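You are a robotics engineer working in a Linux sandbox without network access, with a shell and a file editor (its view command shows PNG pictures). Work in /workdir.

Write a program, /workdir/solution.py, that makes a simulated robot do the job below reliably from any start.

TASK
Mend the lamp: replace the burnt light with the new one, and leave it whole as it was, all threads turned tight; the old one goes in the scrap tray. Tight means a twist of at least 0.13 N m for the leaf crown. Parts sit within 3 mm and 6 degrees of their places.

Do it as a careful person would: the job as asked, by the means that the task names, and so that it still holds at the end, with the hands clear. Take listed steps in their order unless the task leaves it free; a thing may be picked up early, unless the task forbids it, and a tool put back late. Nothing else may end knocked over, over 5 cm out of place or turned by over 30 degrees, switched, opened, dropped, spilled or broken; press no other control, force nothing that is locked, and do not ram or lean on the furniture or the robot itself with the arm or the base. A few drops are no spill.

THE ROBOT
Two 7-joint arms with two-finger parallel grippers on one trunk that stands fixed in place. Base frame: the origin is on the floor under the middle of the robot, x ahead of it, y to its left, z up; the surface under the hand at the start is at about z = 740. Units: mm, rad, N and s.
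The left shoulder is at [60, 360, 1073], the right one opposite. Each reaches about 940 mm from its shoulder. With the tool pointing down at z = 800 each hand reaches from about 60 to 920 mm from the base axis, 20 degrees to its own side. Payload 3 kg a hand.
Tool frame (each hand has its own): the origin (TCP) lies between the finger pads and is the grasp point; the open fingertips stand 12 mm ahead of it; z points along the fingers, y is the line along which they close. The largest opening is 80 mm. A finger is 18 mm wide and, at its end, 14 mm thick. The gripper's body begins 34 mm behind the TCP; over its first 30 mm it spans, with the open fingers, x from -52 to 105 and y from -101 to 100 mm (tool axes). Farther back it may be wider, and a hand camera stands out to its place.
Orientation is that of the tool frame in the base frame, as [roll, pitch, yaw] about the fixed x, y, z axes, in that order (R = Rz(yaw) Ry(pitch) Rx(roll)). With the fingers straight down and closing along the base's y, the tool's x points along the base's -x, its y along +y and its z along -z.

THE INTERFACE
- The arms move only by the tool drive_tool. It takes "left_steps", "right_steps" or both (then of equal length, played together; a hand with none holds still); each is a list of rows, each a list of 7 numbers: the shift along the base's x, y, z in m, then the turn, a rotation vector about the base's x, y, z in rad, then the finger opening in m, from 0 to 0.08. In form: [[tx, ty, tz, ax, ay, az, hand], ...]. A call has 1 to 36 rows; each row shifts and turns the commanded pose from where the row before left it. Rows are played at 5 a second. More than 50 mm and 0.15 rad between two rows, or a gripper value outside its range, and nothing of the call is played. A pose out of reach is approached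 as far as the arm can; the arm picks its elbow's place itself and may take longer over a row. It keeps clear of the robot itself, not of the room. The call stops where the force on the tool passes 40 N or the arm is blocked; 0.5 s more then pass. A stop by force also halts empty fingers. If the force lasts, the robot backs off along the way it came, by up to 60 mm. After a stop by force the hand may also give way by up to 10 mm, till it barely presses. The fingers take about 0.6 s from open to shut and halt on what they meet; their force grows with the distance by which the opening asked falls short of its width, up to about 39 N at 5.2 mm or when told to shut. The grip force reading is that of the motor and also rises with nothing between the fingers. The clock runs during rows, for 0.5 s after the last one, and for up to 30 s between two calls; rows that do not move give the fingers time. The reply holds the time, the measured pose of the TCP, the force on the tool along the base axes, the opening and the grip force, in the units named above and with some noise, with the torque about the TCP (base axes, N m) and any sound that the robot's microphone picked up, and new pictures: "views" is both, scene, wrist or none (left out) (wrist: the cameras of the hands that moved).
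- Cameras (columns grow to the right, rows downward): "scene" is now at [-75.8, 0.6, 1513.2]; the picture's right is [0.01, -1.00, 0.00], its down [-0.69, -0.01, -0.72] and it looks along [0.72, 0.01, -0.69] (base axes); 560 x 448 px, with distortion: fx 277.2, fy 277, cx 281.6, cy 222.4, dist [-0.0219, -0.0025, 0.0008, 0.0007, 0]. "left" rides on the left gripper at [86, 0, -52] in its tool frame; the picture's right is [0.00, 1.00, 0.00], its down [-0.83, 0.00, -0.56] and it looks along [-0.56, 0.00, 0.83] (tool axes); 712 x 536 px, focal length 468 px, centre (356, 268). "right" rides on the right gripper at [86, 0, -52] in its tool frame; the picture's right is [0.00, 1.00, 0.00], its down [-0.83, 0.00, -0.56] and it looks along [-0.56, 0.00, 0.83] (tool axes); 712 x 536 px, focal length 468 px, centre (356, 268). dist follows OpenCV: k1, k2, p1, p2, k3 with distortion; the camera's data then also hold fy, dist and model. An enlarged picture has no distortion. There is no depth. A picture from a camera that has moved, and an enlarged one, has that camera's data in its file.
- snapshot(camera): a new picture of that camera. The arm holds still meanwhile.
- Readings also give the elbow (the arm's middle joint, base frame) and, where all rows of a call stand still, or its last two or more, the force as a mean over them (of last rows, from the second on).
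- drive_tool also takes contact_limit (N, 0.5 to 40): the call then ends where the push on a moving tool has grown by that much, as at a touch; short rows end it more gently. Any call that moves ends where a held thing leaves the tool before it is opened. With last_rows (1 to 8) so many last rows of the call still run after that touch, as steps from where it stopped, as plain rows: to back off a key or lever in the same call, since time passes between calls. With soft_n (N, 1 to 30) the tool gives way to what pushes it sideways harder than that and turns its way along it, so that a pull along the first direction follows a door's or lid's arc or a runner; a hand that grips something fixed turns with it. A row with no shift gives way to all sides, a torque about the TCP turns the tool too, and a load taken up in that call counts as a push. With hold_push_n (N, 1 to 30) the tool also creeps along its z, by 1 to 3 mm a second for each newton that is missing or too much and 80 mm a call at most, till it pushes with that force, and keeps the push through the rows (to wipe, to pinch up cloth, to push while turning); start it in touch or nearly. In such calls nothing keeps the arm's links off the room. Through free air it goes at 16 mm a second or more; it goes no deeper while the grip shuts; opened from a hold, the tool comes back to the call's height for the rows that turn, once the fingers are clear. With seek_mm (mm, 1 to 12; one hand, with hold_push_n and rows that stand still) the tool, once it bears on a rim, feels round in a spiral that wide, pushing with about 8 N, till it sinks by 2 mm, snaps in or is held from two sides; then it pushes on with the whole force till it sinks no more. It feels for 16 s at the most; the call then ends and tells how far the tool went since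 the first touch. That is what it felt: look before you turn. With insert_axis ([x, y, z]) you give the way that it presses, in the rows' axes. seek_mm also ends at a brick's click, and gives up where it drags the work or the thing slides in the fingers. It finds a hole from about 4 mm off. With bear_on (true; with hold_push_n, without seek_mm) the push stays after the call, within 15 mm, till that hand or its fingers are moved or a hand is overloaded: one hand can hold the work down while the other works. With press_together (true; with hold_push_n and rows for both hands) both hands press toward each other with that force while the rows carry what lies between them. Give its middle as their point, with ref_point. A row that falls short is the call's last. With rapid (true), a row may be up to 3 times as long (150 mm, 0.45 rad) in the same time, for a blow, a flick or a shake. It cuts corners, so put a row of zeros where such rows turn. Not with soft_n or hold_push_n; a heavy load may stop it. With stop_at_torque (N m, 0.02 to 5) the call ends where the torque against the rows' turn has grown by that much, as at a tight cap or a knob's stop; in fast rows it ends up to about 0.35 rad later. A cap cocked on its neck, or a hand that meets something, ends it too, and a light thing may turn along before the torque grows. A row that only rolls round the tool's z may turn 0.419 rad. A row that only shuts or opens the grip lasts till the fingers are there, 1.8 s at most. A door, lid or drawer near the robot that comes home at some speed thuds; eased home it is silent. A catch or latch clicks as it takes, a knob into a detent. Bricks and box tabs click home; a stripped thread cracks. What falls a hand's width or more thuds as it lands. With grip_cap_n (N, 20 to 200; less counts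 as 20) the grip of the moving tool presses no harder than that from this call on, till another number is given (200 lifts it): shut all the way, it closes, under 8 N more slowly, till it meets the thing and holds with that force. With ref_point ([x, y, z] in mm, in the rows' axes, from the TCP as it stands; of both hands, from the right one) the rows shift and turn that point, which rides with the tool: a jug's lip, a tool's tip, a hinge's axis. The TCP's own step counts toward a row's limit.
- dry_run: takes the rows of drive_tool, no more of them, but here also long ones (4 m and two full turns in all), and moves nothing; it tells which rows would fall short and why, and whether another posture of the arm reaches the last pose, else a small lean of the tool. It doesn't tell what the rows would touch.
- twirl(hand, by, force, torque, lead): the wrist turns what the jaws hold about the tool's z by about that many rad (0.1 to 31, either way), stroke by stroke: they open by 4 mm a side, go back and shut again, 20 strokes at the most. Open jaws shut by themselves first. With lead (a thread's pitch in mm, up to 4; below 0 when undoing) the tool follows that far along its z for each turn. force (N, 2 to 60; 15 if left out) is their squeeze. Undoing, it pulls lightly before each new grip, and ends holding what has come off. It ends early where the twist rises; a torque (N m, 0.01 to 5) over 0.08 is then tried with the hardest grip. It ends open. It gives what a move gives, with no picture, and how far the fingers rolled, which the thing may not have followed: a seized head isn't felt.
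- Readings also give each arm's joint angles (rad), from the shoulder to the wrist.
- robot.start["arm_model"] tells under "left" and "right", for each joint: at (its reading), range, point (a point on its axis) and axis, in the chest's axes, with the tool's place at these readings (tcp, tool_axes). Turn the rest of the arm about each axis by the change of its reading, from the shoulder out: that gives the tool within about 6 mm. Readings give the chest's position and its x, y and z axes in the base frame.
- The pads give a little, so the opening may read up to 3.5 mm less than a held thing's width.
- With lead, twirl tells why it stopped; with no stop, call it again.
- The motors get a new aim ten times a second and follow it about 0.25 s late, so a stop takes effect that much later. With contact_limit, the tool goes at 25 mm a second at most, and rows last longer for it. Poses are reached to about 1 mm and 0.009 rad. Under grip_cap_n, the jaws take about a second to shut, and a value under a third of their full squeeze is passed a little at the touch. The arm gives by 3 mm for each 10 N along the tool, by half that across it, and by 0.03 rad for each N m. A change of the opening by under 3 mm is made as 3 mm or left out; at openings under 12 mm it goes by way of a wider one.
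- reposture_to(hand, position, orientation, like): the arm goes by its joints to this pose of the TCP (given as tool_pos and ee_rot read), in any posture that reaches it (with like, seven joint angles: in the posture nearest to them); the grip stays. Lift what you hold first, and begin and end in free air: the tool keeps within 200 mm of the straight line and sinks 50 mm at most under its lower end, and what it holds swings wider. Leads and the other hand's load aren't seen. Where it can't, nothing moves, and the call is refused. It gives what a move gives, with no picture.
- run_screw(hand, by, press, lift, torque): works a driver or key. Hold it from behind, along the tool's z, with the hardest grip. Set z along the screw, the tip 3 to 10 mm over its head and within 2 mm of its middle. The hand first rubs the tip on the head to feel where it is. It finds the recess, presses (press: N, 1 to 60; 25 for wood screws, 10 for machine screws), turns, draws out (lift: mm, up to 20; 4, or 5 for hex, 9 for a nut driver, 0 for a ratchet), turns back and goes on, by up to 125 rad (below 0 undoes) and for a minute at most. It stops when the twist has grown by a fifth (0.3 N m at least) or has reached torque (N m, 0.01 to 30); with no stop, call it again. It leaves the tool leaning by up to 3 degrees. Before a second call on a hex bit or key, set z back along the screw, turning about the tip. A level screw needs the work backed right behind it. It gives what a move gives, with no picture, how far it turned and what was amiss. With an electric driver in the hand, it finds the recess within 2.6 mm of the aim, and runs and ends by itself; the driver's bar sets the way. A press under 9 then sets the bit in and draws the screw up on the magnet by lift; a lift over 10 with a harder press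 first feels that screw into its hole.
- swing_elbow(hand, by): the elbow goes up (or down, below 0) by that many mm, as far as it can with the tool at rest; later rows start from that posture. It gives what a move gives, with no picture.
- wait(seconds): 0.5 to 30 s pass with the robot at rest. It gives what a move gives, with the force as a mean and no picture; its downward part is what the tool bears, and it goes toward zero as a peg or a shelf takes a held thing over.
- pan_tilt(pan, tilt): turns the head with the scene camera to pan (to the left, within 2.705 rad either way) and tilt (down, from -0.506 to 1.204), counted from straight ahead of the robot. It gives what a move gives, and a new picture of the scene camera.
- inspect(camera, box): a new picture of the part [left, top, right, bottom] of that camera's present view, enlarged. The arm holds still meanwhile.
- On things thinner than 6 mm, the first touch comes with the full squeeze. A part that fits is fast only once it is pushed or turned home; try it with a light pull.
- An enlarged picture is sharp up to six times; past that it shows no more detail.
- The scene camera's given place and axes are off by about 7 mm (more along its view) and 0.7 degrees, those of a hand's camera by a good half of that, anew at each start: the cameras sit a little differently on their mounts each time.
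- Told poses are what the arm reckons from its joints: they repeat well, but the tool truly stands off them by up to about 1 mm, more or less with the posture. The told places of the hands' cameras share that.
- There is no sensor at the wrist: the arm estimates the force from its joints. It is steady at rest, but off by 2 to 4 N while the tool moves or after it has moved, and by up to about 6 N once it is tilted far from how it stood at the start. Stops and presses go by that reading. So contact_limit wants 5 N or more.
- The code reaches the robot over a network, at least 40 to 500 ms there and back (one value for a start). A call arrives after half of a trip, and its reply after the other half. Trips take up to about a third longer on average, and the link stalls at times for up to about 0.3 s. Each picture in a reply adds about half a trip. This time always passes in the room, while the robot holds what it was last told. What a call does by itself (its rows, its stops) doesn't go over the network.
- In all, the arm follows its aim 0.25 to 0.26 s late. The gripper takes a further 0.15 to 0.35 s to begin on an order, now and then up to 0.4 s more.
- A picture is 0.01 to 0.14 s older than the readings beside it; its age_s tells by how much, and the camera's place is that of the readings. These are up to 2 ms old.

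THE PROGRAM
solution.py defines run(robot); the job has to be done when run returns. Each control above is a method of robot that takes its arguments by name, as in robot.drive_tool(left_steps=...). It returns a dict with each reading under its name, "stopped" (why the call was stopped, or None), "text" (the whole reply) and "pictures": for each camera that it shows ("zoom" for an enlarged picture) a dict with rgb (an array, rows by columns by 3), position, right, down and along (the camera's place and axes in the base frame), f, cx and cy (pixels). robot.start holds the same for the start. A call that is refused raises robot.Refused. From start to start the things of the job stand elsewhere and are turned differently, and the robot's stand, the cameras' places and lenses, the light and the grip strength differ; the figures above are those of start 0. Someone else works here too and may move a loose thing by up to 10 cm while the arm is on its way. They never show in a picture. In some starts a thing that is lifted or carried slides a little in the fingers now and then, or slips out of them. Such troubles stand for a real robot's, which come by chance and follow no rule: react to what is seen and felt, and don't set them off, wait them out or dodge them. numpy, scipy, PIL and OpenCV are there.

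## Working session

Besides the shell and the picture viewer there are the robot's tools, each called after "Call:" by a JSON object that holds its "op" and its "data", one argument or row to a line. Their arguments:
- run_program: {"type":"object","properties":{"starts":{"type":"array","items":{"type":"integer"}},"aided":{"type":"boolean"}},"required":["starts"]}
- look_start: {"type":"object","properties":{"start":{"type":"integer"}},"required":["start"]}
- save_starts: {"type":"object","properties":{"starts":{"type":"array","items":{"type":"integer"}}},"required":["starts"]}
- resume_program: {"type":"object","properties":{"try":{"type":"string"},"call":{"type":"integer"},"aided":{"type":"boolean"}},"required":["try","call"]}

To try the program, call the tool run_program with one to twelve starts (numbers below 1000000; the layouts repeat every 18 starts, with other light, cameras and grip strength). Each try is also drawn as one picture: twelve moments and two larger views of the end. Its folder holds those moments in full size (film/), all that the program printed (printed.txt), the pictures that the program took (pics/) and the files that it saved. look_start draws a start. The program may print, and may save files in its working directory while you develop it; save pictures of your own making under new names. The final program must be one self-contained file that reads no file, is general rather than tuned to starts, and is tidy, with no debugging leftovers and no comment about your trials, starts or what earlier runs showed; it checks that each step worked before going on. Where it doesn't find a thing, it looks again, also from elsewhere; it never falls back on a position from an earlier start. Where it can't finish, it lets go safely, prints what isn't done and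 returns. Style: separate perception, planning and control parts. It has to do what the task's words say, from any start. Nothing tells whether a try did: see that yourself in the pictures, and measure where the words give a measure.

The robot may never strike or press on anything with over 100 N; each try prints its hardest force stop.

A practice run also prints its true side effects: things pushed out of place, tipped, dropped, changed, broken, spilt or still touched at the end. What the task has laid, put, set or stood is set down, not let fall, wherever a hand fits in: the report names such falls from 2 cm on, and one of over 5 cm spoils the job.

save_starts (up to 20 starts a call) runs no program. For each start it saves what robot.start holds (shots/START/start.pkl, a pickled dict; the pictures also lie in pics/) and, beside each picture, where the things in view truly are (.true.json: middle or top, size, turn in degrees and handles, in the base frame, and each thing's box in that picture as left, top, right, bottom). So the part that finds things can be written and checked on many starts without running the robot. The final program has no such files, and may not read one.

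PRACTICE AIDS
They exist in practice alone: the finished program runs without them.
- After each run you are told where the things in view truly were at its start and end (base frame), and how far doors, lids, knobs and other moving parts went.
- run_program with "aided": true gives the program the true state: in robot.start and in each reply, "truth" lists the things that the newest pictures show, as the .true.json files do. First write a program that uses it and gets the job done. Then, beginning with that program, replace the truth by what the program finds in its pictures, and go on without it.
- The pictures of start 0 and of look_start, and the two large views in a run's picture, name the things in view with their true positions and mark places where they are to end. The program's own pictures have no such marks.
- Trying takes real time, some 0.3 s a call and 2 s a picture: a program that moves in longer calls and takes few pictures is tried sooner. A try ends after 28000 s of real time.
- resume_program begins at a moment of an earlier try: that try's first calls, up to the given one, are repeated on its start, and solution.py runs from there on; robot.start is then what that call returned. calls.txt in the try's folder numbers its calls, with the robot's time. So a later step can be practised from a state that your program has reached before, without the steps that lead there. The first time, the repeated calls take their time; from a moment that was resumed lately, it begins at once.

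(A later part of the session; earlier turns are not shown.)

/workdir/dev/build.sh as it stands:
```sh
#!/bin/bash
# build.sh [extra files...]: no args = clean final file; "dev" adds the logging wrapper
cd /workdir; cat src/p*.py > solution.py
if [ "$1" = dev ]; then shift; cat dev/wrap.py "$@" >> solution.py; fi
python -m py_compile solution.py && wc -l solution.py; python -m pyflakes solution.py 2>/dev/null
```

```bash
cd /workdir && cat src/p7_job.py
```

```text
class Job:
    """The job, in steps that can each be tried again from wherever a setback left off."""

    def __init__(self, robot):
        self.link, self.world = Link(robot), World()
        self.worker, self.helper = (Arm(self.link, side) for side in ("left", "right"))
        self.fast = {BURNT_LIGHT, CROWN}        # the parts that can't just be lifted off
        self.fallen = set()                     # the parts that fell, and haven't been taken up since
        self.reserved = []                      # postures that no part may be parked in the way of
        self.pulls = itertools.count()          # each pull on the burnt light is tried from another side

    def steps(self):
        return [("look the table over", self.survey),
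                *((f"take off the {part.name}", partial(self.take_off, part)) for part in STACK[::-1]),
                ("put the burnt light in the scrap tray", self.scrap),
                ("fit the new light", self.fit_light),
                *((f"put on the {part.name}", partial(self.put_on, part)) for part in STACK[:-1]),
                ("screw the leaf crown tight", self.screw_on),
                ("see that the burnt light is still in the tray", self.scrap)]

    def insist(self, step, tries=10):
        """Try a step till it works; every third time afresh, with empty hands."""
        for tried in range(1, tries + 1):
            try:
                if tried % 3 == 0:
                    self.withdraw()
                if tried > 1:
                    self.recover()
                for part in list(self.world.missing):
                    self.locate(part)
                return step()
            except Setback as setback:
                print(f"setback: {setback}")
                if tried == tries:
                    raise

    def recover(self):
        """Note what was lost, let go of what is fast, and take the empty hands up out of harm's way."""
        for arm in (self.helper, self.worker):
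            if arm.lost is not None:
                self.world.lose(*arm.lost)
                self.fallen.add(arm.lost[0])
                arm.lost = None
            if any(map(arm.holds, self.fast)):
                self.release(arm)
            if arm.load is None and arm.tool.place[2] < CLEAR_Z - 5:
                arm.set_opening(max(arm.opening, min(arm.gap + 30, 80)))
                with suppress(Setback):
                    arm.feel(CLEAR_Z, 5, 2 * TOUCH)

    def withdraw(self):
        """Set down what is still held, and take both hands away."""
        for arm in sorted((self.worker, self.helper), key=lambda arm: arm.tool.place[2]):
            for action in [self.park, self.let_go] + [self.go_home] * 3:
                with suppress(Setback):
                    self.recover()
                with suppress(Setback):
                    action(arm)

    # ---------------------------------------------------------------- getting about and looking

    def other(self, arm):
        return self.helper if arm is self.worker else self.worker

    def nearest_arms(self, place):
        return sorted((self.worker, self.helper), key=lambda arm: arm.reach.distance(place))

    def way_to(self, arm, goal, *onward):
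        """A free path to a posture, and straight on through more, that the arm can follow; None if there is none."""
        other = self.other(arm)
        cloud = np.concatenate([self.world.cloud(), other.tool.outward(hand_skin(other.gap))])
        paths = itertools.islice(routes(arm.reach, arm.posture, goal, arm.gap, cloud, arm.load), 20)
        return next(filter(arm.can_follow, (path + (path_through([goal, *onward], 15) if onward else []) for path in paths)), None)

    def travel(self, arm, goal):
        """Go to a posture by a free way, untwisting the arm if its joints hinder it."""
        def go():
            path = self.way_to(arm, goal)
            if path is None:
                raise NoWay(f"the {arm.side} hand finds no free way")
            arm.follow(path)

        with suppress(NoWay):
            go()
            if not arm.twisted:
                return
        self.untwist(arm)
        go()

    def untwist(self, arm):
        goals = [arm.reach.neutral(arm.posture, arm.reach.turned(arm.posture), lean) for lean in (LOOKING_DOWN, 0)]
        path = next(filter(None, (self.way_to(arm, goal) for goal in goals)), None)
        if path is None:
            arm.feel(max(FREE_Z, arm.posture[2]), 5, 2 * TOUCH)
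        else:
            arm.follow(path)
        with suppress(NoWay):
            arm.untwist()

    def go_home(self, arm):
        if np.linalg.norm(arm.posture - arm.reach.home) > 10:
            self.travel(arm, arm.reach.home)

    def engage(self, arm):
        """Give an arm the table to itself, and have its camera calibrated."""
        self.go_home(self.other(arm))
        if arm.mount is None:
            self.calibrate(arm, arm.reach.shoulder + 680 * heading(arm.reach.radial(self.world.foot.place)))

    def calibrate(self, arm, place):
        """Calibrate a hand's camera over the mat around a place; the views that this took."""
        pictures = [arm.first_picture]
        for posture in calibration_postures(arm.reach, place):
            self.travel(arm, posture)
            pictures.append(arm.picture())
        arm.balance = white_balance(pictures)
        arm.mount = first([calibrate_mount(pictures, arm.tool, arm.balance)], f"the {arm.side} camera couldn't be calibrated")
        return [View(picture, arm.mount, arm.balance) for picture in pictures]

    def look(self, arm):
        view = View(arm.picture(), arm.mount, arm.balance)
        view.known = self.world.parts | ({} if arm.load is None else {arm.load[0]: arm.held_pose})
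        return view

    def look_in_hand(self, arm, resting=False):
        """See how the held part sits in the fingers now; the view that showed it."""
        part, view = arm.load[0], self.look(arm)
        pose = pose_in_hand(part, arm.held_pose, arm.tool, view, resting)
        if pose is not None:
            arm.load, view.known[part] = (part, arm.tool.inverse() @ pose), pose
        return view

    def views_of(self, place, height, slants=((0, 0),)):
        """Views of a place from above, by the arm that can take the most of them; none if neither gets there."""
        arms, cloud = (self.worker, self.helper), self.world.cloud()
        plans = {arm: [posture for slant in slants
                       for posture in itertools.islice(lookouts(arm.reach, place, height, slant, cloud), 1)]
                 for arm in [arm for arm in arms if arm.load is not None] or arms}
        for arm in sorted(plans, key=lambda arm: -len(plans[arm])):
            views = []
            for posture in plans[arm]:
                self.engage(arm)
                with suppress(NoWay):
                    self.travel(arm, posture)
                    views.append(self.look(arm))
            if views:
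                return views
        return []

    def look_at_lamp(self, part):
        """Note just where the rod stands; the pose of the part if it sits on it, else None."""
        view = first(self.views_of(self.world.rod.at(50), 180, [(0, 0.3 * self.worker.reach.sign)]), "no hand gets over the lamp")
        self.world.foot = first([sight_foot(self.world.foot, view)], "the lamp's foot isn't in its place")
        return find_on_rod(part, self.world.rod, view)

    def seek(self, part, place):
        """The pose of a part if a wide look around a place shows it and two close ones bear that out, else None."""
        world = self.world
        find = partial(find_part, part, others=[*world.parts.items(), *world.cleats(), (ROD, world.rod)],
                       grounds=[(FOOT, world.foot), (TRAY, world.tray)])
        views = self.views_of(place, 320)
        pose = find(views, world.floor(place, 260), least=0.37) if views else None
        if pose is None:
            return None
        place = standing(pose.at(part.height / 2), TABLE_Z).place
        views = self.views_of(place, 190, [(0.5, -0.35), (0, 0.35)])
        least = 0.45 if world.room_at(place) > 30 else 0.58     # what borders the mat may pass for a part
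        return find(views, world.floor(place, 45), least=least) if views else None

    def locate(self, part):
        """Find a missing part: on the rod, around where it was lost, or anywhere on the mat."""
        near, pose = self.world.missing[part], None
        if near[2] > FOOT_TOP and FOOT.covers(self.world.foot.inward(near), 20):
            pose = self.look_at_lamp(part)
        if pose is None:
            pose = first((self.seek(part, place) for place in search_places(self.world, near)), f"the {part.name} isn't to be seen")
        self.world.put(part, pose)

    def locate_tray(self):
        """Note where the tray is now; the views that showed it."""
        for place in search_places(self.world, self.world.tray.place):
            views = self.views_of(place, 280)
            for tray in filter(None, map(find_tray, views)):
                self.world.move_tray(tray)
                return views
        raise Setback("the scrap tray isn't to be seen")

    def scene_views(self):
        """Views from the head: ahead, and then to the sides and farther off."""
        for pan, tilt in ((0.0, 0.8), (0.5, 0.8), (-0.5, 0.8), (0.0, 0.5)):
            picture = self.link.call("pan_tilt", pan=pan, tilt=tilt)["pictures"]["scene"]
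            yield View(picture, balance=white_balance([picture]))

    # ---------------------------------------------------------------- taking and leaving parts

    def close_in(self, arm, part, grip):
        """Bring the open hand around a part, seeing on the way that it is still there."""
        self.engage(arm)
        arm.set_opening(opening_for(part))
        self.travel(arm, hovering(grip, self.world))
        before = self.world.parts[part]
        now = self.confirm(part, [self.look(arm)])
        shift = (now.place - before.place) * [1, 1, 0] * (not self.world.seated(part))
        if np.linalg.norm(shift) > 4 or now.axis @ before.axis < 0:
            raise Setback(f"the {part.name} has moved")
        grip = moved(grip, shift)
        arm.move(hovering(grip, self.world))
        if arm.feel(grip[2], 5):
            self.world.lose(part)
            raise Setback(f"the hand met something on its way to the {part.name}")
        arm.centre(grip)

    def confirm(self, part, views):
        """See that a part is about where it was thought to be; its pose."""
        pose = find_again(part, self.world.parts[part], views)
        if pose is None:
            self.world.lose(part)
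            raise Setback(f"the {part.name} isn't where it was")
        self.world.put(part, pose)
        return pose

    def grasp(self, arm, part):
        in_hand = arm.tool.inverse() @ self.world.parts[part]
        arm.set_opening(0)
        if not 0.7 < arm.gap / (2 * part.radius) < 1.1:
            self.world.lose(part)
            raise Setback(f"the fingers didn't shut on the {part.name}")
        del self.world.parts[part]
        self.fallen.discard(part)
        arm.load = part, between_pads(in_hand)

    def best_grip(self, part, arms):
        """The arm and the posture to take a part by, preferring the earlier arms; None twice if there is no way."""
        cloud, pose = self.world.cloud(), self.world.parts[part]
        options = [(cost + 8 * rank, rank, arm, grip) for rank, arm in enumerate(arms)
                   for cost, grip in itertools.islice(grips(arm.reach, part, pose, cloud, arm.misses), 1)]
        return min(options)[2:] if options else (None, None)

    def can_take(self, part):
        return self.best_grip(part, (self.worker, self.helper))[0] is not None

    def needs_retaking(self, part):
        """Whether a part fell to where it is, and can be taken up and set down properly."""
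        return part in self.fallen and self.can_take(part)

    def pick(self, part, arms):
        """Have the part in the hand of the first of these arms that can take it, not yet lifted; that arm."""
        for arm in (self.worker, self.helper):
            if arm.holds(part):
                return arm
            self.park(arm, self.worker)
        for other in self.world.above(part):
            self.take_off(other)
        if part in self.fast:
            self.unscrew() if part is CROWN else self.pull_light()
            return self.worker
        arm, grip = self.best_grip(part, arms)
        if arm is None:
            for other in filter(self.can_take, self.world.beside(part)):
                self.take_off(other)
            self.world.lose(part)
            raise Setback(f"no hand gets at the {part.name}")
        arm.misses.append(grip)
        self.close_in(arm, part, grip)
        self.grasp(arm, part)
        arm.misses.clear()
        self.look_in_hand(arm, resting=True)
        return arm

    def unscrew(self):
        """Turn the crown stroke by stroke, till it comes up."""
        arm, world = self.worker, self.world
        self.close_in(arm, CROWN, on_crown(arm.reach, world.rod, world.parts[CROWN], 0))
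        for _ in range(12):
            self.grasp(arm, CROWN)
            arm.screw(world.rod, STROKE)
            if arm.tug():
                self.fast.remove(CROWN)
                return
            self.release(arm)
            arm.screw(world.rod, -STROKE)
        raise Setback("the leaf crown doesn't come off")

    def pull_light(self):
        """Pull the burnt light out of its seat while the other hand holds the foot down."""
        worker, helper = self.worker, self.helper
        pairs = itertools.cycle(pull_postures(worker.reach, helper.reach, self.world))
        pull, _ = first(itertools.islice(pairs, next(self.pulls), None), "the hands don't both get at the lamp")
        self.close_in(worker, BURNT_LIGHT, pull)
        self.grasp(worker, BURNT_LIGHT)
        try:
            presses = press_postures(helper.reach, pull, self.world)
            ways = (self.way_to(helper, backed_off(press), moved(press, 8 * UP)) for _, press in presses)
            helper.follow(first(ways, "the helping hand doesn't get at the foot"))
            if not helper.feel(helper.posture[2] - 16):
                raise Setback("the helping hand didn't meet the foot")
            with suppress(Setback):     # the jolt of the light coming free may stop an arm
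                helper.bear_down(HOLD_DOWN)
                worker.strain(1.5, HARDEST_PUSH, until="pop")
            if not (worker.tug() or self.link.last_heard("pop")):
                raise Setback("the burnt light didn't come out")
            self.fast.remove(BURNT_LIGHT)
        finally:
            if BURNT_LIGHT in self.fast and worker.load is not None:
                worker.move(pull, 3)
                self.release(worker)
            if helper.tool.place[2] < FOOT_TOP + 35:
                with suppress(Setback):
                    helper.rise_off()
                helper.move(backed_off(helper.posture))
            self.go_home(helper)

    def lift(self, arm):
        """Raise the held part clear of what it stands on or in."""
        self.engage(arm)
        part, world, pose = arm.load[0], self.world, arm.held_pose
        if not world.on_rod(pose):
            lowest = pose.outward(part.skin)[:, 2].min()
            arm.move(moved(arm.posture, max(TABLE_Z + 45 - lowest, 0) * UP), 8)
        elif pose.place[2] < ROD_TOP + 8:
            self.unthread(arm)

    def unthread(self, arm):
        """Draw the held part off the rod. If something comes along, put both back, and try once more, better centred."""
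        part, world = arm.load[0], self.world
        for _ in range(2):
            pose = arm.held_pose
            low, high = (threading(*arm.load, arm.posture[3], world.rod, z)
                         for z in (pose.place[2] + max(part.radius * np.sin(pose.tilt), 1), ROD_TOP + 13))
            arm.move(low, 3)
            stuck = arm.feel(high[2], 5, 1.5 * TOUCH)
            view = self.look_in_hand(arm)
            foot = None if stuck else sight_foot(world.foot, view)
            dragged = part is SHADE and world.seated(DIFFUSER) and not light_is_covered(world.rod, view)
            if foot is not None and not dragged:
                return
            arm.feel(low[2] - 1, 4)
            if foot is None:
                break
            world.foot = foot
        self.release(arm)
        arm.feel(CLEAR_Z, 5, 2 * TOUCH)
        for each in (DIFFUSER, SHADE) if dragged else (part,):
            world.put(each, self.look_at_lamp(each) or standing(world.rod.place, resting_height(each)))
        self.fast |= {part} & {BURNT_LIGHT, CROWN}
        raise Setback(f"the {part.name} took something along")

    def carry(self, arm, spots):
        """Bring the held part over one of the spots; the view from there."""
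        self.lift(arm)
        self.travel(arm, moved(self.placement(arm, spots), 40 * UP))
        return self.look_in_hand(arm)

    def placement(self, arm, spots):
        return first(placements(arm.reach, *arm.load, spots, self.world.cloud()),
                     f"there is no room to set the {arm.load[0].name} down")

    def set_down(self, arm, spots):
        """Lower the held part till it bears on a spot, let go and see that it stays."""
        part, posture = arm.load[0], self.placement(arm, spots)
        self.travel(arm, moved(posture, 14 * UP))
        if not arm.feel(posture[2] - 13) or arm.tool.place[2] > posture[2] + 10:
            self.world.shun(arm.held_pose.place)
            raise Setback(f"the {part.name} didn't come to rest where it should")
        self.release(arm)
        arm.move(hovering(arm.posture, self.world), 8)
        self.confirm(part, [self.look(arm)])

    def release(self, arm):
        part = arm.load[0]
        arm.ease()
        self.world.settle(part, arm.held_pose)
        arm.load = None
        arm.set_opening(opening_for(part))

    def let_go(self, arm):
        """Set what an arm holds on whatever is under it."""
        if arm.load is not None:
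            arm.feel(TABLE_Z + hand_depth(arm.posture[4]), 4)
            self.release(arm)

    def park(self, arm, *takers):
        """Set what an arm holds on the mat, in reach of the arms that are to take it."""
        if arm.load is not None:
            reaches = [taker.reach for taker in (arm, *takers)]
            spots = parking_spots(self.world, arm.load[0], reaches, arm.tool.place, self.reserved)
            self.carry(arm, spots)
            self.set_down(arm, spots)

    def fetch(self, part):
        """Have the worker hold a part so that it can go down the rod, gripping anew as needed; the azimuth for that."""
        for _ in range(4):
            arm = self.pick(part, (self.worker, self.helper))
            if arm is self.worker:
                for azimuth in threading_azimuths(arm.reach, *arm.load, self.world):
                    return azimuth
            self.park(arm, self.worker)
        raise Setback(f"the {part.name} can't be held the right way up")

    def hover_over_rod(self, azimuth):
        """Feel down to just over the rod's tip with the held part, which touches it if it has slid; the view from there."""
        arm = self.worker
        low, high = (threading(*arm.load, azimuth, self.world.rod, ROD_TOP + gap) for gap in (14, 24 + SLIDE))
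        self.travel(arm, high if arm.reach.allows(high) else low)
        if arm.feel(low[2], 5):
            pose = arm.held_pose
            arm.load = arm.load[0], arm.tool.inverse() @ pose.shifted((ROD_TOP - pose.place[2]) * UP)
            arm.move(moved(arm.posture, 10 * UP))
        return self.look_in_hand(arm)

    def thread(self, part):
        """Bring a part down the rod till it rests on what is under it, and keep hold of it."""
        arm, world, azimuth, foot = self.worker, self.world, self.fetch(part), None
        if world.on_rod(arm.held_pose) and arm.held_pose.tilt < 0.1:
            azimuth = arm.posture[3]
        else:
            self.lift(arm)
            foot = sight_foot(world.foot, self.hover_over_rod(azimuth))
            if foot is None:
                self.look_at_lamp(part)
                self.hover_over_rod(azimuth)
        height = min(arm.held_pose.place[2] + 3, ROD_TOP + 6)
        for nudge in nudges((foot or world.foot).place - world.foot.place):
            first(threading_azimuths(arm.reach, *arm.load, world), f"the {part.name} has slid too far in the fingers")
            posture = moved(threading(*arm.load, azimuth, world.rod, height), nudge)
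            arm.move(posture, 3)
            arm.feel(posture[2] - height + resting_height(part) - 6, 3)
            if arm.held_pose.place[2] > resting_height(part) + 2.5:
                self.look_in_hand(arm)
            if arm.held_pose.place[2] <= resting_height(part) + 2.5:
                return
            height = arm.held_pose.place[2] + 3
            arm.move(at_height(arm.posture, arm.tool.place[2] + 3), 3)
        self.park(arm)
        self.look_at_lamp(part)
        raise Setback(f"the {part.name} doesn't go down the rod")

    def check_seat(self, part):
        """Take the open hand off a part on the rod, and see that it sits where it belongs."""
        self.worker.feel(CLEAR_Z, 5, 2 * TOUCH)
        self.world.lose(part)
        self.world.put(part, first([self.look_at_lamp(part)], f"the {part.name} isn't on the rod"))
        if not self.world.seated(part):
            raise Setback(f"the {part.name} sits too high")

    # ---------------------------------------------------------------- the steps

    def survey(self):
        world = self.world
        for arm in (self.helper, self.worker):
            self.go_home(arm)
        scenes, views = itertools.tee(self.scene_views())
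        spot = first(map(spot_lamp, views), "the lamp isn't to be seen")
        views = self.calibrate(self.nearest_arms(spot)[0], spot)
        foot = first([find_foot(spot, views[-2:])], "the lamp's foot isn't to be seen")
        self.worker, self.helper = self.nearest_arms(foot.place)
        views = [next(scenes), *(view.above_fingers() for view in views)]
        world.tray = first(map(find_tray, itertools.chain(views[::-1], scenes)), "the scrap tray isn't to be seen")
        world.foot = foot
        world.map_table(np.any([bare_mat(view, world.grid) for view in views], 0))
        world.parts = {BURNT_LIGHT: world.rod}
        pair = first(pull_postures(self.worker.reach, self.helper.reach, world), "the hands don't both get at the lamp")
        self.reserved = list(zip((self.worker.reach, self.helper.reach), pair))
        world.parts |= {part: standing(foot.place, part.seat) for part in STACK}
        world.missing[NEW_LIGHT] = foot.place + 60 * unit(world.tray.place - foot.place)

    def take_off(self, part):
        """Stand a part on the mat, gripping anew if it lies there and could roll away."""
        for _ in range(3):
            self.park(self.pick(part, (self.worker, self.helper)), self.worker)
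            if np.sin(self.world.parts[part].tilt) < 0.5:
                return

    def scrap(self):
        """Have the burnt light lie in the tray, and see that it does."""
        world, arms = self.world, (self.worker, self.helper)
        if not world.in_tray(BURNT_LIGHT) or self.needs_retaking(BURNT_LIGHT):
            arm = self.pick(BURNT_LIGHT, arms)
            self.lift(arm)
            if next(placements(arm.reach, *arm.load, tray_spots(world.tray), world.cloud()), None) is None:
                self.park(arm, *arms)
                arm = self.pick(BURNT_LIGHT, self.nearest_arms(world.tray.place))
            if fit_block(TRAY, [world.tray], 8, [self.carry(arm, tray_spots(world.tray))]) is None:
                self.locate_tray()
                self.carry(arm, tray_spots(world.tray))
            self.set_down(arm, tray_spots(world.tray))
        self.confirm(BURNT_LIGHT, self.locate_tray())
        if not world.in_tray(BURNT_LIGHT):
            raise Setback("the burnt light isn't in the tray")

    def fit_light(self):
        if not self.link.last_heard("snap"):
            self.thread(NEW_LIGHT)
            self.worker.strain(-1.5, HARDEST_PUSH, until="snap")
        if self.worker.holds(NEW_LIGHT):
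            self.release(self.worker)
        self.check_seat(NEW_LIGHT)
        if not self.link.last_heard("snap"):
            raise Setback("the new light didn't snap in")

    def put_on(self, part):
        if not self.world.seated(part) or self.needs_retaking(part):
            self.thread(part)
            self.release(self.worker)
            self.check_seat(part)

    def screw_on(self):
        """Start the crown on its thread with the grip that brought it, then turn it on till it is tight twice in a row."""
        arm, world = self.worker, self.world
        if CROWN in self.fast or world.seated(CROWN):
            self.close_in(arm, CROWN, on_crown(arm.reach, world.rod, world.parts[CROWN], STROKE))
        else:
            self.thread(CROWN)
        self.fast.add(CROWN)
        if arm.holds(CROWN):
            arm.screw(world.rod, -STROKE)
            self.release(arm)
        stops = []
        while stops[-2:] != [True, True]:
            if len(stops) == 14:
                self.fast.remove(CROWN)
                world.lose(CROWN)
                raise Setback("the leaf crown doesn't get tight")
            start = on_crown(arm.reach, world.rod, world.parts[CROWN], STROKE - 0.4)
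            height = np.clip(arm.tool.place[2], start[2] - THREAD_LENGTH, start[2])
            arm.move(posture_at((*start[:2], height), arm.posture[3], 0))
            arm.screw(world.rod, start[3] - arm.posture[3])
            stops.append(arm.tighten())
        self.check_seat(CROWN)
        if stops.count(False) < 5 and world.parts[CROWN].place[2] > CROWN.seat + 2.5:
            self.unscrew()
            raise Setback("the leaf crown didn't run down its thread")


def run(robot):
    job = Job(robot)
    steps = job.steps()
    try:
        while steps:
            job.insist(steps[0][1])
            steps.pop(0)
    except Setback:
        print("not done:", "; ".join(name for name, _ in steps))
    else:
        print("done: the lamp is mended")
    finally:
        job.withdraw()
```

```bash
cd /workdir && cp -r src backup/src_039 && dev/build.sh dev; cat dev/wrap.py | head -60
```

```text
2065 solution.py


# ---- development logging (not part of the final file) ----
import pickle as _pickle, time as _time, inspect as _inspect, traceback as _tb, builtins as _bi
_LOG=[]; _F=open('log.txt','w'); _TR={}; _JOB=[]
def _w(*a): _bi.print(*a,file=_F,flush=True)
_SAID=[]
def print(*a):
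    _w('PRINT',*a); _SAID.append(a)
    if _SAID.count(a)<3: _bi.print(f"{_JOB[0].link.readings['clock']:.0f}",*[str(x).replace('setback: the ','')[:50] for x in a],end='; ')
_SKIP=('tool_pos','ee_rot','wrist_force','moment','finger_gap','grip_force','joint angles','elbow','chest','head pan','clock','joints allow','mean force')
def _stack():
    out=[]; f=_inspect.currentframe()
    while f:
        n=f.f_code.co_name
        if n[0] not in '_<' and n not in('run','insist','drive','first','call','inner','picture') and f.f_globals is globals(): out.append(n)
        f=f.f_back
    return out[::-1]
_N=[0]; _call=Link.call
def _logged(self,control,**kw):
    r=_call(self,control,**kw); _N[0]+=1; st=_stack()
    for t in r.get('truth') or []:
        if 'centre' in t: _TR[t['name']]=t
    side=kw.get('hand') or kw.get('camera') or ('left' if 'left_steps' in kw else 'right' if 'right_steps' in kw else 'scene')
    if control=='dry_run':
        if 'fall short' in r['text']: _w('   DRY',side,r['text'][:260].replace('\n',' '))
    elif control in('snapshot','pan_tilt'):
        pic=dict(r['pictures'][side]); pic['rgb']=cv2.imencode('.png',pic['rgb'])[1]
        a=[a for a in (_JOB[0].worker,_JOB[0].helper) if a.side==side or side=='scene'][0]; P=lambda p:None if p is None else (p.place,p.turn); W=_JOB[0].world
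        _LOG.append(dict(tag=' '.join(st),side=side,pic=pic,p=a.tool.place,R=a.tool.turn,gap=a.gap,truth=r.get('truth'),mount=a.mount,balance=a.balance,
            load=a.load and (a.load[0].name,P(a.load[1])),parts={k.name:P(v) for k,v in W.parts.items()},foot=P(W.foot),tray=P(W.tray),call=_N[0]))
        _w(f'#{_N[0]} PIC {len(_LOG)-1}','>'.join(st))
    else:
        a=[a for a in (_JOB[0].worker,_JOB[0].helper) if a.side==side][0]; S=side; R=a.tool.turn
        extra=[l[:100+100*('reach' in l)] for l in r['text'].split('\n') if not any(k in l.split(':')[0] for k in _SKIP)]
        rows=np.array(kw.get(S+'_steps',[[0]*7])); miss=a.tool.place-a.aim.place-rows[:,:3].sum(0)*1000
        _w(f"#{_N[0]} {r['clock']:.0f} {S[0]} {'>'.join([s for s in st if s not in('move','follow')][-2:])}",np.round(a.tool.place,1).tolist(),round(np.arctan2(R[0,1],-R[1,1]),2),round(np.arctan2(R[2,0],-R[2,2]),3),
           'e',np.round(miss,1).tolist(),'F',r[S+'_wrist_force'],'Mz',r[S+'_moment'][2],'g',r[S+'_finger_gap'],' | '.join(extra).replace('the force on the tool changed by as much as was asked','TOUCH')[:300],'Q',r[S+'_joint angles'],r[S+'_elbow'])
    return r
Link.call=_logged
def _fmt(shape,p):
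    if not p: return 'None'
    s=f"{np.round(p.place,1).tolist()} tilt {np.degrees(p.tilt):.1f}"; t=_TR.get({'lamp foot':'marble lamp foot'}.get(shape.name,shape.name))
    if t: s+=f"  ERR {np.round(p.at(shape.height/2)-t['centre'],1).tolist()[:2]} z {t['foot_top_z'][0]} tilt {t['tilt']}"
    return s
def _spy(name,shape=None):
    f=globals()[name]
    def inner(*a,**k):
        t0=_time.process_time(); _AG.clear(); r=f(*a,**k); s=shape or a[0]
        _w('     SEE',name,s.name,_fmt(s,r),'ag',_AG[-1:],f'{_time.process_time()-t0:.1f}s'); return r
    globals()[name]=inner
_AG=[]; _lr=looks_right
def looks_right(part,fit,views): _AG.append(round(float(fit.agreement),2)); return _lr(part,fit,views)
for _n in('find_again','find_on_rod','pose_in_hand','find_part'): _spy(_n)
_spy('sight_foot',FOOT); _spy('find_foot',FOOT); _spy('find_tray',TRAY)
_routes=routes; _NR=[0]
def routes(reach,start,goal,gap,cloud,load):
    yield from _routes(reach,start,goal,gap,cloud,load)
    _NR[0]+=1; _pickle.dump((reach.sign,start,goal,gap,cloud,load and (load[0].name,load[1].place,load[1].turn)),open(f'noway{_NR[0]}.pkl','wb'))
_init=Job.__init__
```

Call:
{"op": "run_program", "data": {
  "starts": [270,224,259,277,278,279,280,281,282,283,284,285]
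}}

```text
start 270: the program ran to its end; ended at 723 s after 409 calls; force stops 0; side effects: none; picture: runs/039_start270/film.png
truly, at the start (base frame, mm): citrine shade middle [735.0, 210.0, 804.0], turned -90.0 degrees; brass collar middle [735.0, 210.0, 842.0], turned -90.0 degrees; new light middle [622.0, 158.0, 748.0], turned 0.0 degrees; leaf crown middle [735.0, 210.0, 871.0], turned -90.0 degrees; scrap tray top [725.0, -40.0, 744.0], turned -90.0 degrees; scrap tray middle [725.0, -40.0, 751.0], turned -90.0 degrees; marble lamp foot middle [735.0, 210.0, 800.0], turned -90.0 degrees
truly, at the end (base frame, mm): citrine shade middle [736.0, 208.0, 804.0], turned -89.0 degrees; brass collar middle [736.0, 209.0, 842.0], turned -88.0 degrees; leaf crown middle [735.0, 210.0, 871.0], turned -37.0 degrees; burnt light middle [726.0, -41.0, 752.0], turned -24.0 degrees; scrap tray top [726.0, -40.0, 744.0], turned -90.0 degrees
474 brass collar slipped out of the hand; 717 done: the lamp is mended;

start 224: the program ran to its end; ended at 614 s after 361 calls; force stops 0; side effects: none; picture: runs/039_start224/film.png
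truly, at the start (base frame, mm): citrine shade middle [635.0, 160.0, 804.0], turned -90.0 degrees; brass collar middle [635.0, 160.0, 842.0], turned -90.0 degrees; new light middle [675.0, 40.0, 748.0], turned -130.0 degrees; leaf crown middle [635.0, 160.0, 871.0], turned -90.0 degrees; scrap tray top [598.0, -68.0, 744.0], turned 178.0 degrees; marble lamp foot middle [635.0, 160.0, 800.0], turned -90.0 degrees; scrap tray middle [598.0, -68.0, 751.0], turned 178.0 degrees
truly, at the end (base frame, mm): citrine shade middle [635.0, 161.0, 804.0], turned -90.0 degrees; brass collar middle [636.0, 160.0, 842.0], turned -91.0 degrees; leaf crown middle [635.0, 160.0, 871.0], turned 15.0 degrees; burnt light middle [597.0, -67.0, 752.0], turned 91.0 degrees; scrap tray top [598.0, -68.0, 744.0], turned 178.0 degrees
609 done: the lamp is mended;

start 259: the program ran to its end; ended at 654 s after 360 calls; force stops 0; side effects: none; picture: runs/039_start259/film.png
truly, at the start (base frame, mm): citrine shade middle [685.0, 10.0, 804.0], turned -90.0 degrees; brass collar middle [685.0, 10.0, 842.0], turned -90.0 degrees; new light middle [596.0, 124.0, 748.0], turned -78.0 degrees; leaf crown middle [685.0, 10.0, 871.0], turned -90.0 degrees; scrap tray top [675.0, -240.0, 744.0], turned -90.0 degrees; marble lamp foot middle [685.0, 10.0, 800.0], turned -90.0 degrees; scrap tray middle [675.0, -240.0, 751.0], turned -90.0 degrees; pineapple lamp leaflet middle [942.0, 84.0, 873.0], turned -80.0 degrees
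truly, at the end (base frame, mm): citrine shade middle [684.0, 10.0, 804.0], turned -90.0 degrees; brass collar middle [685.0, 10.0, 842.0], turned -90.0 degrees; leaf crown middle [685.0, 10.0, 871.0], turned 19.0 degrees; burnt light middle [675.0, -249.0, 752.0], turned -81.0 degrees; scrap tray top [676.0, -241.0, 744.0], turned -90.0 degrees
647 done: the lamp is mended;

start 277: the program ran to its end; ended at 675 s after 378 calls; force stops 0; side effects: none; picture: runs/039_start277/film.png
truly, at the start (base frame, mm): citrine shade middle [685.0, 10.0, 804.0], turned -90.0 degrees; brass collar middle [685.0, 10.0, 842.0], turned -90.0 degrees; new light middle [596.0, 124.0, 748.0], turned -78.0 degrees; leaf crown middle [685.0, 10.0, 871.0], turned -90.0 degrees; scrap tray top [675.0, -240.0, 744.0], turned -90.0 degrees; scrap tray middle [675.0, -240.0, 751.0], turned -90.0 degrees; marble lamp foot middle [685.0, 10.0, 800.0], turned -90.0 degrees
truly, at the end (base frame, mm): citrine shade middle [685.0, 10.0, 804.0], turned -90.0 degrees; brass collar middle [685.0, 10.0, 842.0], turned -89.0 degrees; leaf crown middle [685.0, 10.0, 871.0], turned 21.0 degrees; burnt light middle [674.0, -240.0, 752.0], turned 9.0 degrees; scrap tray top [675.0, -240.0, 744.0], turned -90.0 degrees
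394 left arm fell short; 669 done: the lamp is mended;

start 278: the program ran to its end; ended at 723 s after 363 calls; force stops 0; side effects: none; picture: runs/039_start278/film.png
truly, at the start (base frame, mm): citrine shade middle [635.0, 160.0, 804.0], turned -90.0 degrees; brass collar middle [635.0, 160.0, 842.0], turned -90.0 degrees; new light middle [675.0, 40.0, 748.0], turned -130.0 degrees; leaf crown middle [635.0, 160.0, 871.0], turned -90.0 degrees; scrap tray top [598.0, -68.0, 744.0], turned 178.0 degrees; scrap tray middle [598.0, -68.0, 751.0], turned 178.0 degrees; marble lamp foot middle [635.0, 160.0, 800.0], turned -90.0 degrees
truly, at the end (base frame, mm): citrine shade middle [635.0, 160.0, 804.0], turned -92.0 degrees; brass collar middle [635.0, 160.0, 842.0], turned -92.0 degrees; leaf crown middle [635.0, 160.0, 871.0], turned 18.0 degrees; burnt light middle [597.0, -67.0, 752.0], turned 91.0 degrees; scrap tray top [599.0, -69.0, 744.0], turned 178.0 degrees
717 done: the lamp is mended;

start 279: the program ran to its end; ended at 683 s after 377 calls; force stops 0; side effects: none; picture: runs/039_start279/film.png
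truly, at the start (base frame, mm): citrine shade middle [735.0, 110.0, 804.0], turned -90.0 degrees; brass collar middle [735.0, 110.0, 842.0], turned -90.0 degrees; new light middle [821.0, 6.0, 748.0], turned -62.0 degrees; leaf crown middle [735.0, 110.0, 871.0], turned -90.0 degrees; scrap tray top [704.0, -53.0, 744.0], turned -88.0 degrees; scrap tray middle [704.0, -53.0, 751.0], turned -88.0 degrees
truly, at the end (base frame, mm): citrine shade middle [735.0, 110.0, 804.0], turned -96.0 degrees; brass collar middle [735.0, 110.0, 842.0], turned -92.0 degrees; leaf crown middle [735.0, 110.0, 871.0], turned 17.0 degrees; burnt light middle [703.0, -54.0, 752.0], turned -21.0 degrees; scrap tray top [704.0, -53.0, 744.0], turned -88.0 degrees
190 citrine shade slipped out of the hand; 677 done: the lamp is mended;

start 280: the program ran to its end; ended at 713 s after 356 calls; force stops 0; side effects: none; picture: runs/039_start280/film.png
truly, at the start (base frame, mm): citrine shade middle [785.0, 160.0, 804.0], turned -90.0 degrees; brass collar middle [785.0, 160.0, 842.0], turned -90.0 degrees; new light middle [835.0, 42.0, 748.0], turned -44.0 degrees; leaf crown middle [785.0, 160.0, 871.0], turned -90.0 degrees; scrap tray top [676.0, -25.0, 744.0], turned -130.0 degrees; marble lamp foot middle [785.0, 160.0, 800.0], turned -90.0 degrees
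truly, at the end (base frame, mm): citrine shade middle [785.0, 160.0, 804.0], turned -90.0 degrees; brass collar middle [785.0, 159.0, 842.0], turned -91.0 degrees; leaf crown middle [785.0, 160.0, 871.0], turned 20.0 degrees; burnt light middle [676.0, -24.0, 752.0], turned -26.0 degrees; scrap tray top [676.0, -25.0, 744.0], turned -130.0 degrees
707 done: the lamp is mended;

start 281: the program ran to its end; ended at 637 s after 364 calls; force stops 0; side effects: none; picture: runs/039_start281/film.png
truly, at the start (base frame, mm): citrine shade middle [785.0, 10.0, 804.0], turned -90.0 degrees; brass collar middle [785.0, 10.0, 842.0], turned -90.0 degrees; new light middle [654.0, -220.0, 748.0], turned -146.0 degrees; leaf crown middle [785.0, 10.0, 871.0], turned -90.0 degrees; scrap tray top [807.0, -127.0, 744.0], turned -109.0 degrees; scrap tray middle [807.0, -127.0, 751.0], turned -109.0 degrees
truly, at the end (base frame, mm): citrine shade middle [785.0, 12.0, 804.0], turned -90.0 degrees; brass collar middle [785.0, 11.0, 842.0], turned -90.0 degrees; leaf crown middle [785.0, 10.0, 871.0], turned 13.0 degrees; burnt light middle [798.0, -123.0, 752.0], turned -34.0 degrees; scrap tray top [808.0, -128.0, 744.0], turned -109.0 degrees
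631 done: the lamp is mended;

start 282: the program ran to its end; ended at 675 s after 383 calls; force stops 0; side effects: none; picture: runs/039_start282/film.png
truly, at the start (base frame, mm): citrine shade middle [735.0, 60.0, 804.0], turned -90.0 degrees; brass collar middle [735.0, 60.0, 842.0], turned -90.0 degrees; new light middle [714.0, -68.0, 748.0], turned -120.0 degrees; leaf crown middle [735.0, 60.0, 871.0], turned -90.0 degrees; scrap tray top [669.0, -157.0, 744.0], turned -1.0 degrees; scrap tray middle [669.0, -157.0, 751.0], turned -1.0 degrees; marble lamp foot middle [735.0, 60.0, 800.0], turned -90.0 degrees
truly, at the end (base frame, mm): citrine shade middle [735.0, 60.0, 804.0], turned -90.0 degrees; brass collar middle [735.0, 60.0, 842.0], turned -93.0 degrees; leaf crown middle [735.0, 60.0, 871.0], turned 17.0 degrees; burnt light middle [667.0, -158.0, 752.0], turned -26.0 degrees; scrap tray top [669.0, -157.0, 744.0], turned -1.0 degrees
323 new light isn't where it was; 669 done: the lamp is mended;

start 283: the program ran to its end; ended at 669 s after 358 calls; force stops 0; side effects: none; picture: runs/039_start283/film.png
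truly, at the start (base frame, mm): citrine shade middle [635.0, 160.0, 804.0], turned -90.0 degrees; brass collar middle [635.0, 160.0, 842.0], turned -90.0 degrees; new light middle [687.0, 60.0, 748.0], turned 112.0 degrees; leaf crown middle [635.0, 160.0, 871.0], turned -90.0 degrees; scrap tray top [508.0, 22.0, 744.0], turned 142.0 degrees; marble lamp foot middle [635.0, 160.0, 800.0], turned -90.0 degrees; scrap tray middle [508.0, 22.0, 751.0], turned 142.0 degrees
truly, at the end (base frame, mm): citrine shade middle [636.0, 159.0, 804.0], turned -85.0 degrees; brass collar middle [635.0, 160.0, 842.0], turned -92.0 degrees; leaf crown middle [635.0, 160.0, 871.0], turned 16.0 degrees; burnt light middle [509.0, 22.0, 752.0], turned 47.0 degrees; scrap tray top [508.0, 22.0, 744.0], turned 142.0 degrees
663 done: the lamp is mended;

start 284: the program ran to its end; ended at 876 s after 498 calls; force stops 0; side effects: none; picture: runs/039_start284/film.png
truly, at the start (base frame, mm): citrine shade middle [785.0, 60.0, 804.0], turned -90.0 degrees; brass collar middle [785.0, 60.0, 842.0], turned -90.0 degrees; new light middle [659.0, -77.0, 748.0], turned 96.0 degrees; leaf crown middle [785.0, 60.0, 871.0], turned -90.0 degrees; scrap tray top [775.0, -190.0, 744.0], turned -90.0 degrees; scrap tray middle [775.0, -190.0, 751.0], turned -90.0 degrees; marble lamp foot middle [785.0, 60.0, 800.0], turned -90.0 degrees
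truly, at the end (base frame, mm): citrine shade middle [786.0, 60.0, 804.0], turned -94.0 degrees; brass collar middle [785.0, 60.0, 842.0], turned -94.0 degrees; leaf crown middle [785.0, 60.0, 871.0], turned 162.0 degrees; burnt light middle [775.0, -189.0, 752.0], turned -97.0 degrees; scrap tray top [775.0, -190.0, 744.0], turned -90.0 degrees
137 leaf crown slipped out of the hand; 174 leaf crown slipped out of the hand; 284 citrine shade slipped out of the hand; 430 burnt light slipped out of the hand; 870 done: the lamp is mended;

start 285: the program ran to its end; ended at 759 s after 365 calls; force stops 0; side effects: none; picture: runs/039_start285/film.png
truly, at the start (base frame, mm): citrine shade middle [785.0, 160.0, 804.0], turned -90.0 degrees; brass collar middle [785.0, 160.0, 842.0], turned -90.0 degrees; new light middle [656.0, 30.0, 748.0], turned 108.0 degrees; leaf crown middle [785.0, 160.0, 871.0], turned -90.0 degrees; scrap tray top [824.0, -50.0, 744.0], turned 124.0 degrees; scrap tray middle [824.0, -50.0, 751.0], turned 124.0 degrees
truly, at the end (base frame, mm): citrine shade middle [784.0, 160.0, 804.0], turned -89.0 degrees; brass collar middle [784.0, 160.0, 842.0], turned -90.0 degrees; leaf crown middle [785.0, 160.0, 871.0], turned 20.0 degrees; burnt light middle [825.0, -51.0, 752.0], turned -23.0 degrees; scrap tray top [825.0, -50.0, 744.0], turned 124.0 degrees
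752 done: the lamp is mended;
```

```bash
cd /workdir; cat dev/f.sh; dev/f.sh 039_start277 "fell short" 6 8 260 2
```

```text
#!/bin/bash
# f.sh run pattern before after [width] [max]: compact log excerpt (J=1 keeps joints)
echo "== $1"; grep -m${6:-1} -B$3 -A$4 -- "$2" /workdir/runs/$1/log.txt | grep -v "${SKIP:-views_of>travel\|views_of>look}" | sed -E 's/, /,/g; s/^ *//; s/ e \[[^]]*\]//; s/ Mz [-0-9.]*//; s/stops so far: [^|]*//; s/stopped in row/row/; s/ \((left|right) hand\)//; s/; the commanded[^Q]*//; s/(left|right) hand out of reach,approached as far as the arm can: row[ 0-9,]*/SHORT/; s/\(1 is at the shoulder\)//; s/another posture of the arm reaches the last pose/other posture/; s/(left|right) hand would fall short: row[ 0-9,]*//;'"$([ -z "$J" ] && echo 's/ Q \[.*//' || echo 's/(Q \[[^]]*\]).*/\1/')" | cut -c1-${5:-150}
== 039_start277
SEE pose_in_hand frosted diffuser [634.1,285.5,739.9] tilt 0.3 ag [0.84] 0.7s
#239 385 l thread>lift [631.2,284.9,844.6] -0.13 0.604 F [-0.9,0.2,-0.9] g 33.9 
#241 390 l travel>go [681.2,11.2,956.7] -0.51 0.616 F [-0.9,0.7,1.5] g 33.9 
#243 391 l travel>untwist [572.0,72.4,1020.1] -0.51 0.622 F [-1.4,-0.4,0.2] g 33.9 
#245 394 l travel>go [681.1,12.4,955.9] -0.51 0.62 F [-2.3,-0.2,0.7] g 33.9 
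#246 394 l travel>go [681.0,12.4,956.1] -0.51 0.62 F [-2.5,-0.3,0.5] g 33.9 SHORT(row 1: joint 5,6 at its end ; short by 5.0 mm and 0.017 rad)
PRINT setback: the left arm fell short
#247 397 l put_on>thread [683.1,10.7,925.5] -0.51 0.602 F [-1.0,0.7,0.0] g 33.9 
#248 404 l thread>feel [682.4,9.7,843.2] -0.51 0.602 F [-0.7,-0.5,-0.2] g 33.9 row 31: TOUCHQ [0.674,0.927,-0.356,1.278,-2.468,-0.428,-0.511] [312.1,195.8,1200.9]
#249 405 l thread>feel [682.4,9.8,842.8] -0.51 0.602 F [-0.7,0.7,0.6] g 33.9 row 3: TOUCHQ [0.675,0.927,-0.358,1.278,-2.464,-0.428,-0.513] [312.1,195.8,1200.9]
#250 PIC 41 put_on>thread>look_in_hand>look
SEE pose_in_hand frosted diffuser [684.3,8.5,783.0] tilt 0.3 ag [0.62] 0.8s
#251 407 l put_on>thread [682.2,10.0,846.2] -0.51 0.602 F [-0.7,0.3,-0.2] g 33.9 
#252 408 l put_on>thread [682.3,10.0,846.1] -0.51 0.602 F [-0.7,0.1,-0.1] g 33.9 
#253 409 l thread>feel [683.0,9.9,843.2] -0.51 0.602 F [-0.5,-0.6,0.6] g 33.9 row 4: TOUCHQ [0.675,0.929,-0.361,1.274,-2.461,-0.431,-0.515] [311.9,194.8,1200.1]
```

```bash
cd /workdir && grep -n "tighten" runs/039_start284/log.txt | cut -c1-330 | tail -8; ls runs/039_start284 | head -20
```

```text
488:#476 808 l screw_on>tighten [785.5, 61.4, 866.6] 0.61 0.002 e [0.8, 0.7, -0.5] F [0.6, 0.0, 0.4] Mz 0.1 g 41.7 fingers rolled: 3.194 | strokes: 2 Q [0.185, 1.075, 0.382, 0.965, -0.368, 1.159, -2.005] [363.0, 272.0, 1156.0]
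489:#477 809 l screw_on>tighten [785.7, 60.5, 866.6] 0.61 0.002 e [1.0, -0.2, 0.0] F [0.4, -0.6, 0.6] Mz 0.1 g 41.7  Q [0.187, 1.077, 0.382, 0.96, -0.368, 1.161, -2.005] [363.0, 271.0, 1154.9]
492:#480 820 l screw_on>tighten [786.1, 60.9, 865.8] 0.61 -0.003 e [1.4, 0.2, -0.8] F [0.4, -0.4, 1.0] Mz 0.12 g 41.7 fingers rolled: 3.194 | strokes: 2 Q [0.187, 1.084, 0.384, 0.948, -0.365, 1.169, -2.012] [364.0, 271.0, 1153.1]
493:#481 821 l screw_on>tighten [784.5, 61.1, 866.2] 0.61 0.004 e [-0.2, 0.4, 0.4] F [0.3, -0.5, 1.4] Mz 0.08 g 41.7  Q [0.182, 1.066, 0.384, 0.983, -0.368, 1.147, -2.004] [362.9, 273.1, 1159.0]
496:#484 840 l screw_on>tighten [784.6, 60.9, 865.5] 2.92 0.002 e [-0.1, 0.2, -0.7] F [0.0, -1.0, 0.2] Mz 0.13 g 41.7 fingers rolled: 1.536 | strokes: 3 | stopped: the twist at the wrist rose to the torque asked for Q [0.37, 1.037, 0.038, 0.979, -0.035, 1.129, 0.183] [352.1, 243.0, 1163.1]
497:#485 841 l screw_on>tighten [784.6, 60.9, 865.6] 2.92 0.002 e [-0.1, 0.2, 0.1] F [0.0, -1.0, 0.2] Mz 0.12 g 41.7  Q [0.37, 1.037, 0.038, 0.979, -0.035, 1.129, 0.183] [352.1, 243.0, 1163.1]
500:#488 856 l screw_on>tighten [784.4, 60.3, 865.5] -2.65 0.0 e [-0.3, -0.4, -0.1] F [0.8, -0.3, 0.1] Mz 0.05 g 41.7 fingers rolled: 0.017 | strokes: 2 | stopped: the twist at the wrist rose to the torque asked for Q [0.431, 1.035, -0.068, 0.984, 0.066, 1.124, 0.857] [346.9, 234.3, 1164.1]
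501:#489 856 l screw_on>tighten [784.4, 60.3, 865.5] -2.65 0.0 e [-0.3, -0.4, 0.0] F [0.8, -0.3, 0.1] Mz 0.07 g 41.7  Q [0.431, 1.035, -0.068, 0.984, 0.068, 1.124, 0.857] [346.9, 234.3, 1164.1]
calls.txt
film
film.png
log.pkl
log.txt
pics
printed.txt
solution.py
```

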